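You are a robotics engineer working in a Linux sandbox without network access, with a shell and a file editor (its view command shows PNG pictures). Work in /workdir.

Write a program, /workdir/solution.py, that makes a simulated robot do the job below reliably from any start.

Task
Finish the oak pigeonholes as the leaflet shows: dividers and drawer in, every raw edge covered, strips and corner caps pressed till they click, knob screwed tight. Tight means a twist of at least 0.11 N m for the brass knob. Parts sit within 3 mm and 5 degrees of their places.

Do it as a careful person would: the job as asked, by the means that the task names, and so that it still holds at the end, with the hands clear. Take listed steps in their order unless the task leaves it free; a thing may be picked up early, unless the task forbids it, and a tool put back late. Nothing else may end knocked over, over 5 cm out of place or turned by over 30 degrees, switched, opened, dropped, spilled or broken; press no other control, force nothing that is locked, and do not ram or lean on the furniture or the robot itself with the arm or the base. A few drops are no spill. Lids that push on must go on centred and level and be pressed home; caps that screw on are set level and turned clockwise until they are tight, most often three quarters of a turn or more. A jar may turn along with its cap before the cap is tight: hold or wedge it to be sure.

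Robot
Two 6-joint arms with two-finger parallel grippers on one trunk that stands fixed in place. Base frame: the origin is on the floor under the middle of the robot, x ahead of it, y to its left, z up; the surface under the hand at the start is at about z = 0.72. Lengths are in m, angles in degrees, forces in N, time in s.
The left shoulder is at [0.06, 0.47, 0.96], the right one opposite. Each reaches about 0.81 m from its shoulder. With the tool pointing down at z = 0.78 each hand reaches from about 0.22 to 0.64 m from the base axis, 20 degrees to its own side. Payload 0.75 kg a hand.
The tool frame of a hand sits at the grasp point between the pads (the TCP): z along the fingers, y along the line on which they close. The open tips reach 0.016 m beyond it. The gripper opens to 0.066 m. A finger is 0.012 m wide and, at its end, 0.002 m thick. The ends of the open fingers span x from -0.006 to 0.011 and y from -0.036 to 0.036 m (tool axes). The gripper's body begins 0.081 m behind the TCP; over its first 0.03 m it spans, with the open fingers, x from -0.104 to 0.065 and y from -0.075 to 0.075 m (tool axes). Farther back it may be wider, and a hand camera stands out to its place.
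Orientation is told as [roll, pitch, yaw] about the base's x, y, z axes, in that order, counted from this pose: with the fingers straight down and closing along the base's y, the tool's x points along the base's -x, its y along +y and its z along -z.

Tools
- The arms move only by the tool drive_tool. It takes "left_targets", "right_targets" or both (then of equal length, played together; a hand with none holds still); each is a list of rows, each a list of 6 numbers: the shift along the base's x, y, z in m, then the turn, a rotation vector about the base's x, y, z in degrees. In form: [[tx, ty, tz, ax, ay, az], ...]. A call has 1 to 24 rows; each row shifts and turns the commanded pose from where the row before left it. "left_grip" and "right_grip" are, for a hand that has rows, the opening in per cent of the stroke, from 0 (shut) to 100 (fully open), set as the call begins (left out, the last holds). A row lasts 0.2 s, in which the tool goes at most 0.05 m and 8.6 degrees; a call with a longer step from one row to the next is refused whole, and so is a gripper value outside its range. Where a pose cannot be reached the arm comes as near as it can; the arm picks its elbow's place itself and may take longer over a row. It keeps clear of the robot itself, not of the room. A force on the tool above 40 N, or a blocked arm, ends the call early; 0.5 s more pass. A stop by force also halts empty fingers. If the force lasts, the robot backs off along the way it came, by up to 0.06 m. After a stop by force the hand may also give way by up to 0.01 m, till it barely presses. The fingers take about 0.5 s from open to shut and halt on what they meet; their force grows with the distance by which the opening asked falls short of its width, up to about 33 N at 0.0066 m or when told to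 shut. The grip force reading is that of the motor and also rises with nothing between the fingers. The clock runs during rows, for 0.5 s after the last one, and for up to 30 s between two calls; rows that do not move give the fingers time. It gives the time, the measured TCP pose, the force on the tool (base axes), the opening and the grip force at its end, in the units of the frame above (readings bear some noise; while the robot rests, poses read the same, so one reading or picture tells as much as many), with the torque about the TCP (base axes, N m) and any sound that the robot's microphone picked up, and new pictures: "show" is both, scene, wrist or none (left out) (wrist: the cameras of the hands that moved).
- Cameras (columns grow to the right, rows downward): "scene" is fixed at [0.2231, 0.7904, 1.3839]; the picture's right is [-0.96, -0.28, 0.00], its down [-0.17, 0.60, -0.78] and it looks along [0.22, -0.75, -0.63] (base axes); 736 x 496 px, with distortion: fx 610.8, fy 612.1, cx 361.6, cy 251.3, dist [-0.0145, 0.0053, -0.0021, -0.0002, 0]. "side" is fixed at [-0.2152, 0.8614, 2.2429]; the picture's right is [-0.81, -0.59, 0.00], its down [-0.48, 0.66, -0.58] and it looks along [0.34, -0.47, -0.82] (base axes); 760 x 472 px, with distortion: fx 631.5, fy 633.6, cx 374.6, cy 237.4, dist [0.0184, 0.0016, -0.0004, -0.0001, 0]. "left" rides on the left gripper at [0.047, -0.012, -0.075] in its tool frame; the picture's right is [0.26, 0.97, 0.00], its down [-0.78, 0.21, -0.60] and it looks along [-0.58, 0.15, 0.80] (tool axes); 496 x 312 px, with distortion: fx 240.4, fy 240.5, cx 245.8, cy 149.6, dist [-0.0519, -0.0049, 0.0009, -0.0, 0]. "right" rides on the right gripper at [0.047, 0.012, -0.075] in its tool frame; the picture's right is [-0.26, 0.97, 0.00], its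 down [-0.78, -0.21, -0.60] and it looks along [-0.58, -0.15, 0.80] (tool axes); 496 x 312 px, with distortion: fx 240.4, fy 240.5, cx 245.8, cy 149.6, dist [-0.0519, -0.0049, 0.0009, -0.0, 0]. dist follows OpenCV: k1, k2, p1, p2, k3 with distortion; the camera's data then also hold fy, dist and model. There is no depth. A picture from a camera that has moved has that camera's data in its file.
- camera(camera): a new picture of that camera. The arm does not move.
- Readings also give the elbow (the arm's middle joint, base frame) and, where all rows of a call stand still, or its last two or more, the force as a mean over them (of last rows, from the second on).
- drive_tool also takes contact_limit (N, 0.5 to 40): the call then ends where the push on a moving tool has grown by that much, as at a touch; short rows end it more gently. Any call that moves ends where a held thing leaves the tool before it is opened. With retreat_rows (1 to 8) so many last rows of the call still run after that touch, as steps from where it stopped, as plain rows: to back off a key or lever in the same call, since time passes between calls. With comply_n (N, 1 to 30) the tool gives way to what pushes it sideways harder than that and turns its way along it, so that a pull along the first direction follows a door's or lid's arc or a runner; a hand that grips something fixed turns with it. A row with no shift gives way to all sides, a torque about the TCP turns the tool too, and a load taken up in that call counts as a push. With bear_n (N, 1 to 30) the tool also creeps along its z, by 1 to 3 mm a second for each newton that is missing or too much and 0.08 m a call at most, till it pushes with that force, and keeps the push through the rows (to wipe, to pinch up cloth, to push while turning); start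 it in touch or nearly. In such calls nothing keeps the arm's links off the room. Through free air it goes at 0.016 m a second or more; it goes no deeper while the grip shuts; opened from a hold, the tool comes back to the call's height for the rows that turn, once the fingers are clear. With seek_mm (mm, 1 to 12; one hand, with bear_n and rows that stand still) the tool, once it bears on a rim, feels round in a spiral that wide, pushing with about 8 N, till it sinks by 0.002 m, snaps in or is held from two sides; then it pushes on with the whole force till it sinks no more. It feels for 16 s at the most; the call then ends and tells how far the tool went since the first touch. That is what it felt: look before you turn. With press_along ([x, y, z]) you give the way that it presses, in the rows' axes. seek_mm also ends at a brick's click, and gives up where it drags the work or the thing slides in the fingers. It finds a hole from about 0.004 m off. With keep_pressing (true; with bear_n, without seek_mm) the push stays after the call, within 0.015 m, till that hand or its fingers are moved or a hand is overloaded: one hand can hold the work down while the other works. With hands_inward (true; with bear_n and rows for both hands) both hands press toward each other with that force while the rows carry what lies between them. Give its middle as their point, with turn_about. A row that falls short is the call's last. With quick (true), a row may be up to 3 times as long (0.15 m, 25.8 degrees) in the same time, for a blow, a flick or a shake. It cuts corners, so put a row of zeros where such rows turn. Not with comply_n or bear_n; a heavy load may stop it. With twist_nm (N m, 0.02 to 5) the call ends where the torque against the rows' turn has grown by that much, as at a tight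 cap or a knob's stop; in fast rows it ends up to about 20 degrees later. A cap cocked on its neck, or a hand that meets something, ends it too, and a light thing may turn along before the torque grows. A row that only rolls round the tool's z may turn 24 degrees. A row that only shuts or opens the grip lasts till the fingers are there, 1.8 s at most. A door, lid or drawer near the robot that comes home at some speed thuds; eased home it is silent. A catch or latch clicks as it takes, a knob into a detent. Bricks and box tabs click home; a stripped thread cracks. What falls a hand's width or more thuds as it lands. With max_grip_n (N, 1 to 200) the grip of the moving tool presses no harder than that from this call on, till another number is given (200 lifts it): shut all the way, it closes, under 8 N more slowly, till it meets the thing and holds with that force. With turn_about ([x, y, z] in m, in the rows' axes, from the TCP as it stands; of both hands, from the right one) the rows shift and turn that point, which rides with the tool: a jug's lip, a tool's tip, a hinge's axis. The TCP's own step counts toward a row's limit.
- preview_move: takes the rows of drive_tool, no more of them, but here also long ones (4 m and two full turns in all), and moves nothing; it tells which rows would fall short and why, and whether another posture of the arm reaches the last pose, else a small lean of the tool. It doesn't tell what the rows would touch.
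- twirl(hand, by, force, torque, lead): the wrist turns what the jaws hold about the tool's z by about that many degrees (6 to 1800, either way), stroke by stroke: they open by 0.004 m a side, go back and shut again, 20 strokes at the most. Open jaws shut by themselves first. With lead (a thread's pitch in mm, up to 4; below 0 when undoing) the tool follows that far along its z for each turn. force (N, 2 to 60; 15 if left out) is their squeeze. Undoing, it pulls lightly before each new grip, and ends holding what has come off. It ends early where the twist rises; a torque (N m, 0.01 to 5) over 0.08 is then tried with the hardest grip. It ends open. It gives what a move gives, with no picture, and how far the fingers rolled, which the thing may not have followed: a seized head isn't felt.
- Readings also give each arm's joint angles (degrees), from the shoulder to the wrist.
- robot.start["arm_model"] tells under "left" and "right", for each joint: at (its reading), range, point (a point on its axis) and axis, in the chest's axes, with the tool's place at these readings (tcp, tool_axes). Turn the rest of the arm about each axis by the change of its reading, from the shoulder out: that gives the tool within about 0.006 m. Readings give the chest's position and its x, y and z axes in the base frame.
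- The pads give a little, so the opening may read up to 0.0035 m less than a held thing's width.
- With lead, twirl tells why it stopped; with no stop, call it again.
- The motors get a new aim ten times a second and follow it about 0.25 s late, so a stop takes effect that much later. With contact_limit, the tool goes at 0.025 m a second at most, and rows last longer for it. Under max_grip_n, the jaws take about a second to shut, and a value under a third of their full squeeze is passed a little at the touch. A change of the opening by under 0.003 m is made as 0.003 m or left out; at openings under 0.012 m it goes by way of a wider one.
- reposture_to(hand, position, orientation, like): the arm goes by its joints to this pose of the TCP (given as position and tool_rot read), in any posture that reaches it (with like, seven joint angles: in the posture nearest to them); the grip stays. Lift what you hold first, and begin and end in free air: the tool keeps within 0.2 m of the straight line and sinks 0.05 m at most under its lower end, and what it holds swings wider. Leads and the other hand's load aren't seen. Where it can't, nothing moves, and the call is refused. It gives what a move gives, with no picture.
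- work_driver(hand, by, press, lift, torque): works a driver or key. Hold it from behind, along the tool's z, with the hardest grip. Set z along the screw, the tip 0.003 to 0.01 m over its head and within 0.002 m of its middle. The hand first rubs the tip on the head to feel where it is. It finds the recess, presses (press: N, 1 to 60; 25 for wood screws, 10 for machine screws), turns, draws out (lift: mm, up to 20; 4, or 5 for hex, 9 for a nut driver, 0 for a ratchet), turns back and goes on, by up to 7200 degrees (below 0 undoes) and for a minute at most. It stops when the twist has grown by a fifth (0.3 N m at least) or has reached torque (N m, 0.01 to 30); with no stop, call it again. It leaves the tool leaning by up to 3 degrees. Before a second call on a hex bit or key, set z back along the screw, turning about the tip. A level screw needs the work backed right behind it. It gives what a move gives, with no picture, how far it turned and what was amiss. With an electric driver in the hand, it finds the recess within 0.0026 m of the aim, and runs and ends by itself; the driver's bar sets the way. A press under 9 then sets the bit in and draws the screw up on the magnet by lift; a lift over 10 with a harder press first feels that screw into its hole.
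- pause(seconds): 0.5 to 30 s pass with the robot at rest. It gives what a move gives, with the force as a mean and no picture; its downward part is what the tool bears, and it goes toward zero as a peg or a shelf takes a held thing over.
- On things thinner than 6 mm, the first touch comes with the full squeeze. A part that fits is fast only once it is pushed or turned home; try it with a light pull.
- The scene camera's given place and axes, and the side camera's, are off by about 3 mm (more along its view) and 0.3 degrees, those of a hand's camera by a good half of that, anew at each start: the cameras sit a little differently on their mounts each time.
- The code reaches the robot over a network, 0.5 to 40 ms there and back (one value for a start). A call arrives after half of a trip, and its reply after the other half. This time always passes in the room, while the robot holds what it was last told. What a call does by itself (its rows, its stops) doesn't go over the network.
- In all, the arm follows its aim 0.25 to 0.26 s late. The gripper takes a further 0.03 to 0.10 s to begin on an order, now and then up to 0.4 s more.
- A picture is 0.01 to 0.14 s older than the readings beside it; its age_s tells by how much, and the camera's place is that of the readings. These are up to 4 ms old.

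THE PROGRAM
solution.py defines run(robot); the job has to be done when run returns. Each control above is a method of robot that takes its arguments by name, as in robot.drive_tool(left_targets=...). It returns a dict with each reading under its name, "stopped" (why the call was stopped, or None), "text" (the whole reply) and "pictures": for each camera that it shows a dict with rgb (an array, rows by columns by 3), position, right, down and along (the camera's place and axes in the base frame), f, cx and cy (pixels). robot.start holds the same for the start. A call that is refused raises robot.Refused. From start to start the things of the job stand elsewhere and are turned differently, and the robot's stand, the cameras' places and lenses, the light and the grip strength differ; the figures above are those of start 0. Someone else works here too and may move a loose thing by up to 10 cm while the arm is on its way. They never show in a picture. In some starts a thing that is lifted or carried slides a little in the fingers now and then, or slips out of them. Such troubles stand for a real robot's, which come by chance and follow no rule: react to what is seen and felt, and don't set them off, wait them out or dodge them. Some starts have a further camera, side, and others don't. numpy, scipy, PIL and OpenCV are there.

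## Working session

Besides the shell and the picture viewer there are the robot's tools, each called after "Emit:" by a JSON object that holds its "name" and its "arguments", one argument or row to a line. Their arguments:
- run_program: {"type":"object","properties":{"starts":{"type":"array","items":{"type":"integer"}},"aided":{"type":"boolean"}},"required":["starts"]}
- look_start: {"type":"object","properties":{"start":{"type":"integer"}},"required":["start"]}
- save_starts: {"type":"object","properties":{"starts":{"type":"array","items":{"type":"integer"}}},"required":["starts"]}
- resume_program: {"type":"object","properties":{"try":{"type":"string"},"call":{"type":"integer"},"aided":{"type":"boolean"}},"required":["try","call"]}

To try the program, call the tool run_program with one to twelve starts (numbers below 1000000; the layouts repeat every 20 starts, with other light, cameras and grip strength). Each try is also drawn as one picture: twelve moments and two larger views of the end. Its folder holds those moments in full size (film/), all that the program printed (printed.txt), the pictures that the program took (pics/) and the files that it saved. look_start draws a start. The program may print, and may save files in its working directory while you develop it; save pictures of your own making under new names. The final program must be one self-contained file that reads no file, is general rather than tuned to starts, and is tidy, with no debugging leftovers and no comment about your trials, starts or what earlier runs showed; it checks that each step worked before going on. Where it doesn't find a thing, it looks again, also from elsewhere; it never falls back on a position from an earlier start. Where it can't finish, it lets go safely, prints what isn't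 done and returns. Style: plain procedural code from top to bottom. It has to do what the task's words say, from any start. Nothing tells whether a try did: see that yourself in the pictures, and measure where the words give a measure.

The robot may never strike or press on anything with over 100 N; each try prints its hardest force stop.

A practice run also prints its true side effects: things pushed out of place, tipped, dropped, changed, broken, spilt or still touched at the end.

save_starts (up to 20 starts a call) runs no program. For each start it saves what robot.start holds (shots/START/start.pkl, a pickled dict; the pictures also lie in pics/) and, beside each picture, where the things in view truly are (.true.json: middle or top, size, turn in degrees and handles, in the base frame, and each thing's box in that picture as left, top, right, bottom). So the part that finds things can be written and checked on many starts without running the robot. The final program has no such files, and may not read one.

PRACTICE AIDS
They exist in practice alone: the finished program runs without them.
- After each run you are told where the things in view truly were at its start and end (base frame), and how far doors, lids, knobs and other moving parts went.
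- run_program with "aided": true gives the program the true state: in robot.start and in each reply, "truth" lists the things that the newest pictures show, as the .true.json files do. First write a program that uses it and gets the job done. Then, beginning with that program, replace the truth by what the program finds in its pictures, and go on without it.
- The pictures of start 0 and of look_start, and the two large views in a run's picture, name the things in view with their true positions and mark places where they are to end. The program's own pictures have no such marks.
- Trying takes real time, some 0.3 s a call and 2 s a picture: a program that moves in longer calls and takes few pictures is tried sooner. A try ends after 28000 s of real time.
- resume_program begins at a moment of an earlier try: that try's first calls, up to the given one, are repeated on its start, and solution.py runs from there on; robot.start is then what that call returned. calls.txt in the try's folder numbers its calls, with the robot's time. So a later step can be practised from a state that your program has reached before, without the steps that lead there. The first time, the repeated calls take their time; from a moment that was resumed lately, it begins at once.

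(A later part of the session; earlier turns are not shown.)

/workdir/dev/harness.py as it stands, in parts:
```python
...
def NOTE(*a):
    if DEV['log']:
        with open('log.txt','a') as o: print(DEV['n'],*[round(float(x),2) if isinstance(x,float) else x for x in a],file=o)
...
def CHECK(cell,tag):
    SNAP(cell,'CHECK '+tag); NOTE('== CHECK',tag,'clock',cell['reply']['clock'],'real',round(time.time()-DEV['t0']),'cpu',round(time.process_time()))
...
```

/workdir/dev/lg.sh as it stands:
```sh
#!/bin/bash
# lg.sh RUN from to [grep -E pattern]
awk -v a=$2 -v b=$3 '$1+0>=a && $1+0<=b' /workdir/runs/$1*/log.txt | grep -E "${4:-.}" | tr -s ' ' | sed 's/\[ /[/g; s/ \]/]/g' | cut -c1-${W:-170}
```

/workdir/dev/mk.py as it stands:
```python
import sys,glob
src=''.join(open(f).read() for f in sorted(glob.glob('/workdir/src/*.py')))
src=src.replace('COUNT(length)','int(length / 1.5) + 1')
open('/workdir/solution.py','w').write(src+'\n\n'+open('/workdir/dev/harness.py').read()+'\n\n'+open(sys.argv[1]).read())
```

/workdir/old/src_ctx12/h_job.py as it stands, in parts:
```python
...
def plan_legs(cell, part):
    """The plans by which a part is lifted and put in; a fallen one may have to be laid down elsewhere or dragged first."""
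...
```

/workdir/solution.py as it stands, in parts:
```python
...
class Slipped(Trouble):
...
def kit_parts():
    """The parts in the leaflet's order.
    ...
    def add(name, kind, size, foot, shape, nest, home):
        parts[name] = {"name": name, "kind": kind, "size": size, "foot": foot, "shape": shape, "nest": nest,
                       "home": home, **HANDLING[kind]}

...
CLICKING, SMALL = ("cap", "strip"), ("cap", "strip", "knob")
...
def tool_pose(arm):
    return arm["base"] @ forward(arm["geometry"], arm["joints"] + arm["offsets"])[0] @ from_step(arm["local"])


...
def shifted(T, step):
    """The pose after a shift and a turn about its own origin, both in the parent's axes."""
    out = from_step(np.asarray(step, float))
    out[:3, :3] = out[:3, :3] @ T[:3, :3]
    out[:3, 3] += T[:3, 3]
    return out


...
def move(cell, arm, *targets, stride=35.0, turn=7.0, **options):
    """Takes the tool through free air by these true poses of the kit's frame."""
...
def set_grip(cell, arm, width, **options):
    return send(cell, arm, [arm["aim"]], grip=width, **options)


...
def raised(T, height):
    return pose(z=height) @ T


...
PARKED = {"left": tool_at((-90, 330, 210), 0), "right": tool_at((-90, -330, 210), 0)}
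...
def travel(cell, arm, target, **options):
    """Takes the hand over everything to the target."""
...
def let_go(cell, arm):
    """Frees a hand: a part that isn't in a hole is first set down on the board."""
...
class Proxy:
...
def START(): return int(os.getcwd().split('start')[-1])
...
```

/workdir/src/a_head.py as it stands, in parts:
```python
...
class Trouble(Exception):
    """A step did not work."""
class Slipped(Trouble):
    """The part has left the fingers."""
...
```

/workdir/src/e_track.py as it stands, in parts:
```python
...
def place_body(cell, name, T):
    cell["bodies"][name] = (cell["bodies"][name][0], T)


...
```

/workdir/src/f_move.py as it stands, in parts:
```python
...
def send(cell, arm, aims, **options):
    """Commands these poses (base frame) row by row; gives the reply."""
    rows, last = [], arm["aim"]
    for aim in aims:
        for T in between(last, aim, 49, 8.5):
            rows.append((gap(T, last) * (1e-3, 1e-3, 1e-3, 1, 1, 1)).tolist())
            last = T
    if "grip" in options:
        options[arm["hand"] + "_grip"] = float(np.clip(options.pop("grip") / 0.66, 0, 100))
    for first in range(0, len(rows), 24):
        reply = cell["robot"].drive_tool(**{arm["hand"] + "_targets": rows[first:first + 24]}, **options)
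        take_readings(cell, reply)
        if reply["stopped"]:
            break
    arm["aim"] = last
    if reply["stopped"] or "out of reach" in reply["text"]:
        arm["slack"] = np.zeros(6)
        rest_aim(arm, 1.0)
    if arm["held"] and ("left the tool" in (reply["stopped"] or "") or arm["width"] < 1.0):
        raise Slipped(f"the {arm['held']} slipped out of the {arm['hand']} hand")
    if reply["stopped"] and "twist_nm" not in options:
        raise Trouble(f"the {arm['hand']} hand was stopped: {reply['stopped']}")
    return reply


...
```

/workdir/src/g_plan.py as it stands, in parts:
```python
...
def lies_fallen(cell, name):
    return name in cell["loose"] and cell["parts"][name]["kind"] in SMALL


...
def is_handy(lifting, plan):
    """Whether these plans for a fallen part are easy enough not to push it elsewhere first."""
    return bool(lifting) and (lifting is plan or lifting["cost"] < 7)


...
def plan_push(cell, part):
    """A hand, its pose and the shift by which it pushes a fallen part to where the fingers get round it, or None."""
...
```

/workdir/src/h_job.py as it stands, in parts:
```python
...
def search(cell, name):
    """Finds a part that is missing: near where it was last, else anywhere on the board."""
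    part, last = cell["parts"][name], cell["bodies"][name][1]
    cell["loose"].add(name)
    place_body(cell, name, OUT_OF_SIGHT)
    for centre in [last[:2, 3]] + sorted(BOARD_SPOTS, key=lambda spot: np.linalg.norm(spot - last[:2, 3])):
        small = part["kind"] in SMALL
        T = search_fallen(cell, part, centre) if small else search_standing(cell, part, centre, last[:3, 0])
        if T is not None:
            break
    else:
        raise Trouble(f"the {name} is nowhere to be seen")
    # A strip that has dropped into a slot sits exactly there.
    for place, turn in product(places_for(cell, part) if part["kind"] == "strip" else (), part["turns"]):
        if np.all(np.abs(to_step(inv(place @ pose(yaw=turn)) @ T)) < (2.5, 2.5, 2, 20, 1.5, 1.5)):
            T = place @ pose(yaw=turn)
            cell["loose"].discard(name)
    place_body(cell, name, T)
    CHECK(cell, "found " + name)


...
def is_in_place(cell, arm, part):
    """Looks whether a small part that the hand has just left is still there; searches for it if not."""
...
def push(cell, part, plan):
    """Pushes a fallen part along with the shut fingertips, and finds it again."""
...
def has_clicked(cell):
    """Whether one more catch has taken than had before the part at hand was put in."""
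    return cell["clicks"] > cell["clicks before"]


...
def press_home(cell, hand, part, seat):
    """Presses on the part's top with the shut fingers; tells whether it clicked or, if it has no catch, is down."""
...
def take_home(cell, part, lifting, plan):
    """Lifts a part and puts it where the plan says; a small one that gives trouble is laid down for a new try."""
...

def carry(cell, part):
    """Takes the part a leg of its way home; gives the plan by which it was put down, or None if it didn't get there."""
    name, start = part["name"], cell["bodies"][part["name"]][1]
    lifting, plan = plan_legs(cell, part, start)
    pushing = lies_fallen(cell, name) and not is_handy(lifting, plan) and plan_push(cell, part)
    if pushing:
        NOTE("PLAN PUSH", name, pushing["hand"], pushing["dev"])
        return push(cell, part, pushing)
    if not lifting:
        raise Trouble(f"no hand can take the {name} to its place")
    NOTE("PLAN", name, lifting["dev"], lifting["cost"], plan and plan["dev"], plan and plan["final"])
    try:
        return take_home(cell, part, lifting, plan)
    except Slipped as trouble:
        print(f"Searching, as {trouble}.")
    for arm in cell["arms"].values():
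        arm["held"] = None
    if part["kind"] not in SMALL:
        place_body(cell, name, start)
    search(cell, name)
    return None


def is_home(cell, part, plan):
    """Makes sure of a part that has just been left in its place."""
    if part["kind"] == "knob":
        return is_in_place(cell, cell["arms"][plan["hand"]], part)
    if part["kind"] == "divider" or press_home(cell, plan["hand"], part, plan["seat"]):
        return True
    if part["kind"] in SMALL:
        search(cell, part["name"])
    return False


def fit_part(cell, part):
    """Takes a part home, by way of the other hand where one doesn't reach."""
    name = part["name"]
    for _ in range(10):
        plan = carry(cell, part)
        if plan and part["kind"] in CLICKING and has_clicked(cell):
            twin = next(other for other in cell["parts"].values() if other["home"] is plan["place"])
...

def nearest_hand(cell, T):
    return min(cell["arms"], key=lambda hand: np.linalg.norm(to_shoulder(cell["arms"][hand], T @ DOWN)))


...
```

```bash
cd /workdir; python3 - <<'E'
h=open('src/h_job.py').read()
def rep(s,a,b):
    assert s.count(a)==1,(s.count(a),a); return s.replace(a,b)
a=h.index('def carry(cell'); b=h.index('def nearest_hand')
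h=h[:a]+'''def carry(cell, part):
    """Takes the part a leg of its way home; gives the plan by which it was put down, or None if it didn't get there."""
    name = part["name"]
    lifting, plan = plan_legs(cell, part, cell["bodies"][name][1])
    pushing = lies_fallen(cell, name) and not is_handy(lifting, plan) and plan_push(cell, part)
    if pushing:
        NOTE("PLAN PUSH", name, pushing["hand"], pushing["dev"])
        return push(cell, part, pushing)
    if not lifting:
        raise Trouble(f"no hand can take the {name} to its place")
    NOTE("PLAN", name, lifting["dev"], lifting["cost"], plan and plan["dev"], plan and plan["final"])
    return take_home(cell, part, lifting, plan)


def is_home(cell, part, plan):
    """Makes sure of a part that has just been put down; one that has clicked into a like part's place stays there."""
    if part["kind"] in CLICKING and has_clicked(cell):
        twin = next(other for other in cell["parts"].values() if other["home"] is plan["place"])
        twin["home"], part["home"] = part["home"], twin["home"]
        return True
    if not plan["final"] or part["kind"] == "divider":
        return plan["final"]
    if part["kind"] == "knob":
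        return is_in_place(cell, cell["arms"][plan["hand"]], part)
    if not press_home(cell, plan["hand"], part, plan["seat"]):
        raise Trouble(f"the {part['name']} doesn't go down when pressed")
    return True


def fit_part(cell, part):
    """Takes a part home, leg by leg; after a trouble that leaves the hands empty it is looked for afresh."""
    name, troubles, lost = part["name"], 0, False
    for _ in range(12):
        start = cell["bodies"][name][1]
        try:
            if lost:
                search(cell, name)
                lost = False
            plan = carry(cell, part)
            if plan and is_home(cell, part, plan):
                place_body(cell, name, plan["seat"])
                cell["loose"].discard(name)
                cell["fitted"].append(name)
                return
            CHECK(cell, "staged " + name)
        except Trouble as trouble:
            troubles, lost = troubles + 1, True
            if troubles > 3 or any(arm["held"] for arm in cell["arms"].values()):
                raise
            print(f"Looking for the {name} afresh, as {trouble}.")
            NOTE("TROUBLE", trouble)
            if part["kind"] not in SMALL:
                place_body(cell, name, start)
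    raise Trouble(f"the {name} doesn't get home")


'''+h[b:]
h=rep(h,'''    else:
        raise Trouble(f"the {name} is nowhere to be seen")
''','''    else:
        place_body(cell, name, last)
        raise Trouble(f"the {name} is nowhere to be seen")
''')
open('src/h_job.py','w').write(h)
f=open('src/f_move.py').read()
f=rep(f,'''        raise Slipped(f"the {arm['held']} slipped out of the {arm['hand']} hand")
''','''        name, arm["held"] = arm["held"], None
        raise Slipped(f"the {name} slipped out of the {arm['hand']} hand")
''')
open('src/f_move.py','w').write(f)
E
grep -n "Slipped\|OUT_OF_SIGHT" src/*.py; sed -n '/^def take_home/,/^def carry/p' src/h_job.py
```

```text
src/a_head.py:22:class Slipped(Trouble):
src/f_move.py:43:        raise Slipped(f"the {name} slipped out of the {arm['hand']} hand")
src/h_job.py:93:OUT_OF_SIGHT = pose(z=-500)
src/h_job.py:163:    place_body(cell, name, OUT_OF_SIGHT)
src/h_job.py:584:    except Slipped:
def take_home(cell, part, lifting, plan):
    """Lifts a part and puts it where the plan says; a small one that gives trouble is laid down for a new try."""
    arm, lie = call_up(cell, lifting["hand"]), cell["bodies"][part["name"]][1]
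    try:
        if not take(cell, arm, part, lifting):
            return None
        if plan:
            if lifting is not plan:
                hand_over(cell, part, lifting, plan)
            cell["clicks before"] = cell["clicks"]
            (stand_down if plan["place"] is STAND else insert)(cell, cell["arms"][plan["hand"]], part, plan)
            return plan
    except Slipped:
        raise
    except Trouble as trouble:
        if part["kind"] not in SMALL:
            raise
        print(f"Trying anew, as {trouble}.")
    holder = next((one for one in cell["arms"].values() if one["held"]), None)
    if holder:
        lay_down(cell, holder, part, lie if holder is arm else plan["seat"])
    else:
        arm["failed"].append(lie @ inv(lifting["grasp"]))
    return None


def carry(cell, part):
```

```bash
cd /workdir; for s in 78 80 81 82 83 84 85 87 88 89; do n=$(grep "PLAN drawer" runs/041_start$s/log.txt | head -1 | cut -d' ' -f1); echo "$s $(W=100 dev/lg.sh 041_start$s $n 9999 ' press |see knob|knob turned' | awk '/press/{printf "p%s:%s ",$3,$6} /see knob/{print $0}')"; done; W=150 dev/lg.sh 041_start84 790 843 'knob|nip'; grep -h "CHECK" runs/041_start84/log.txt | awk '{print $1,$4,$5,$6}' | tr '\n' ';'
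```

```text
78 p3:-0.12 724 see knob [0.13 -0.04 0.01 -0. -0. 0.01] 25 25
726 see knob [0.11 0.02 0.05 0.01 0. 0.01] 34 41
838 see knob [-0.13 -0.62 1.37 -0.06 0. -0.] 32 41
80 p3:0.05 705 see knob [0.12 -0.21 0.01 -0.01 -0. 0.01] 28 32
707 see knob [-0.06 0.02 0.03 0.01 -0. -0.] 36 43
821 see knob [0.19 -0.44 0.9 -0.01 -0.01 0.] 31 41
81 p3:-0.71 678 see knob [0.22 -0.16 0.01 -0.01 -0.01 0.01] 26 31
680 see knob [0.09 -0.2 0.06 0. 0.01 0.] 33 41
795 see knob [0.03 -0.33 1.61 0.01 0.03 -0.] 31 41
82 p3:-0.13 671 see knob [0.29 -0.16 0.02 -0.01 -0.01 0.02] 28 32
673 see knob [-0.09 -0.05 0.04 0. 0.01 0.01] 37 41
785 see knob [0.09 0.11 1.02 0.04 0.02 -0.] 30 40
83 p3:-0.09 953 see knob [0.36 -0.38 0.03 -0.01 -0.01 0.01] 23 24
955 see knob [-0.04 0.09 0.03 0.02 0. 0.] 36 41
1068 see knob [0.01 -0.16 1.99 -0.01 0. -0.] 33 41
84 p3:-0.31 721 see knob [0.23 -0.29 0.03 -0.01 -0.01 -0.] 20 20
723 see knob [0.01 0.06 0.06 0.01 0.01 0.] 31 41
839 see knob [0.11 0. 1.64 -0.01 -0.03 -0.] 34 41
85 p3:-0.85 682 see knob [0.06 -0.26 0. -0.01 -0. 0.01] 30 32
684 see knob [-0.06 0.03 0.01 0.01 0. -0.01] 34 41
794 see knob [0.27 0.38 0.38 0.05 0.02 -0.] 34 42
87 p3:0.13 674 see knob [0.34 -0.44 0.02 -0.01 -0.01 0.01] 27 30
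676 see knob [-0.01 -0.1 0.04 0.02 0.01 -0.01] 32 42
788 see knob [0.35 -0.33 0.62 0.01 0.01 -0.] 31 40
88 p3:0.01 703 see knob [0.28 -0.24 0.02 -0. -0.01 0.] 28 32
705 see knob [0.11 0.05 0.03 0. -0. 0.] 26 41
826 see knob [-0.31 0.27 1.54 -0.03 -0.03 0.] 30 41
89 p3:0.01 671 see knob [0.06 -0.1 0.01 -0.01 -0. 0.] 17 20
673 see knob [0.13 0.1 0.05 0. 0.01 0.01] 37 41
788 see knob [0.13 -0.3 1.37 -0.02 -0.02 0.] 33 40
790 knob turned 175.62 23.5 [0.74 -0.48 -1.01 -0.02 -0.37 -175.37] [0.15, -0.08, 0.06] None 
796 knob gripped 1227.71 23.5 [-0.47 0.38 0.74 0.43 -0. 0.02] [0.12, -0.03, 0.04]
797 knob turned 175.52 23.5 [1.08 0.14 0.27 -0.26 1.69 -175.77] [-0.09, -0.13, 0.07] None 
803 knob gripped 1403.23 23.5 [-0.67 -0.58 -2.1 -0.44 0.33 0.08] [-0.15, -0.02, 0.02]
804 knob turned 175.99 23.5 [1.42 2.15 -2.39 -0.6 -0.47 -175.82] [0.11, -0.02, 0.1] None 
810 knob gripped 1579.21 23.5 [0.04 0.88 -0.79 -0.01 -0.09 -0.16] [0.0, 0.06, -0.01]
811 knob turned 175.03 23.5 [1.66 0. 1.79 -0.5 0.21 -175.68] [0.01, -0.04, 0.09] None 
817 knob gripped 1754.25 23.5 [0.76 -0.14 -0.14 -0.01 -0.19 0.26] [0.04, 0.04, -0.07]
818 knob turned 175.46 23.5 [-2.63 0.37 0.05 -0.25 0.03 -174.97] [0.09, 0.01, 0.08] None 
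824 knob gripped 1929.71 23.5 [-0.97 -0.41 -2.75 0. 0.13 -0.02] [0.07, -0.17, -0.01]
825 knob turned 140.2 23.5 [-0.35 -1.11 -2.71 -0.17 0.1 -140.09] [0.15, -0.2, 0.05] None 
830 knob gripped 2069.91 23.2 [1.02 1.42 2.94 0.39 -0.01 -0.24] [0.02, -0.01, -0.04]
832 knob turned 92.64 23.5 [0.26 1.06 2.94 0.3 0.07 -92.61] [-0.08, 0.08, 0.07] stopped in row 24 (right hand): the torque grew by the amount asked; t
833 nip 3.93 0.22 
834 nip 4.8 0.25 
835 nip 5.5 0.28 
839 see knob [0.11 0. 1.64 -0.01 -0.03 -0.] 34 41
44 left upright clock;63 staged right upright;94 right upright clock;124 middle divider clock;141 staged right divider;182 right divider clock;200 staged left divider;230 left divider clock;250 staged far right;273 far right cap;295 far left cap;317 near left cap;338 near right cap;369 far strip clock;398 near strip clock;425 right wall strip;449 staged left wall;478 left wall strip;507 left upright strip;535 right upright strip;565 right divider strip;590 staged left divider;638 found left divider;645 left divider strip;675 middle divider strip;719 drawer clock 1219.3;742 knob clock 1258.3;
```

```bash
cd /workdir; cat > tmp/k5.py <<'E'
job=run; _insert=insert; _fit=fit_part; TODO={}
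def insert(cell,arm,part,plan):
    name=part['name']
    if name in TODO and cell['bodies'][name][1][2,3]<60:
        h,step=TODO.pop(name)
        T=raised(tool_pose(arm),h-20); move(cell,arm,T,shifted(T,step))
        arm['held']=None; set_grip(cell,arm,66); CHECK(cell,'dropped '+name)
        raise Slipped('it was dropped on purpose')
    return _insert(cell,arm,part,plan)
def fit_part(cell,part):
    try: _fit(cell,part)
    except Exception:
        NOTE('FAILED',traceback.format_exc()); print('FAIL',part['name'],traceback.format_exc()[-70:]); CHECK(cell,'failed '+part['name'])
        if part['kind']=='divider': raise
        for hand,arm in cell['arms'].items():
            let_go(cell,arm); travel(cell,arm,PARKED[hand])
def run(robot):
    r=np.random.default_rng(START()); P=kit_parts(); k=START()%12
    cap=['far right cap','knob','far left cap','near left cap','knob','near right cap'][(k+k//6)%6]
    s1=['far strip','near strip','left upright strip','near strip','far strip','right divider strip'][k%6]
    s2=['left wall strip','right wall strip','right upright strip','left divider strip','middle divider strip','left wall strip','right wall strip'][k%7]
    TODO[cap]=r.uniform(80,130),(r.uniform(0,10),r.uniform(-20,5),0,r.uniform(-15,15),r.uniform(-10,10),r.uniform(-20,20))
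    for s in s1,s2: TODO[s]=r.uniform(70,130),(r.uniform(-15,5),r.uniform(-8,18),0,r.uniform(-15,15),r.uniform(-6,6),r.uniform(-6,6))
    job(Proxy(robot))
E
python3 dev/mk.py tmp/k5.py && python3 -c "import ast;ast.parse(open('solution.py').read())"; cat > dev/undef.py <<'E'
import sys,builtins,dis,types
src=open(sys.argv[1] if len(sys.argv)>1 else '/workdir/solution.py').read(); code=compile(src,'s','exec'); G={}; exec(code,G); used=set()
def walk(c):
    for i in dis.get_instructions(c):
        if i.opname in('LOAD_GLOBAL','LOAD_NAME'):
            used.add(i.argval)
            if i.opname=='LOAD_GLOBAL' and i.argval not in G and not hasattr(builtins,i.argval): print('undefined',i.argval,c.co_name)
    for k in c.co_consts:
        if isinstance(k,types.CodeType): walk(k)
walk(code); print('unused',[n for n in G if n not in used and not n.startswith('__')])
E
python3 dev/undef.py
```

```text
unused ['RESUME', 'FRESH', 'JOB', 'DROP', 'NO_DIVIDERS', 'REFIT', 'SWAP']
```

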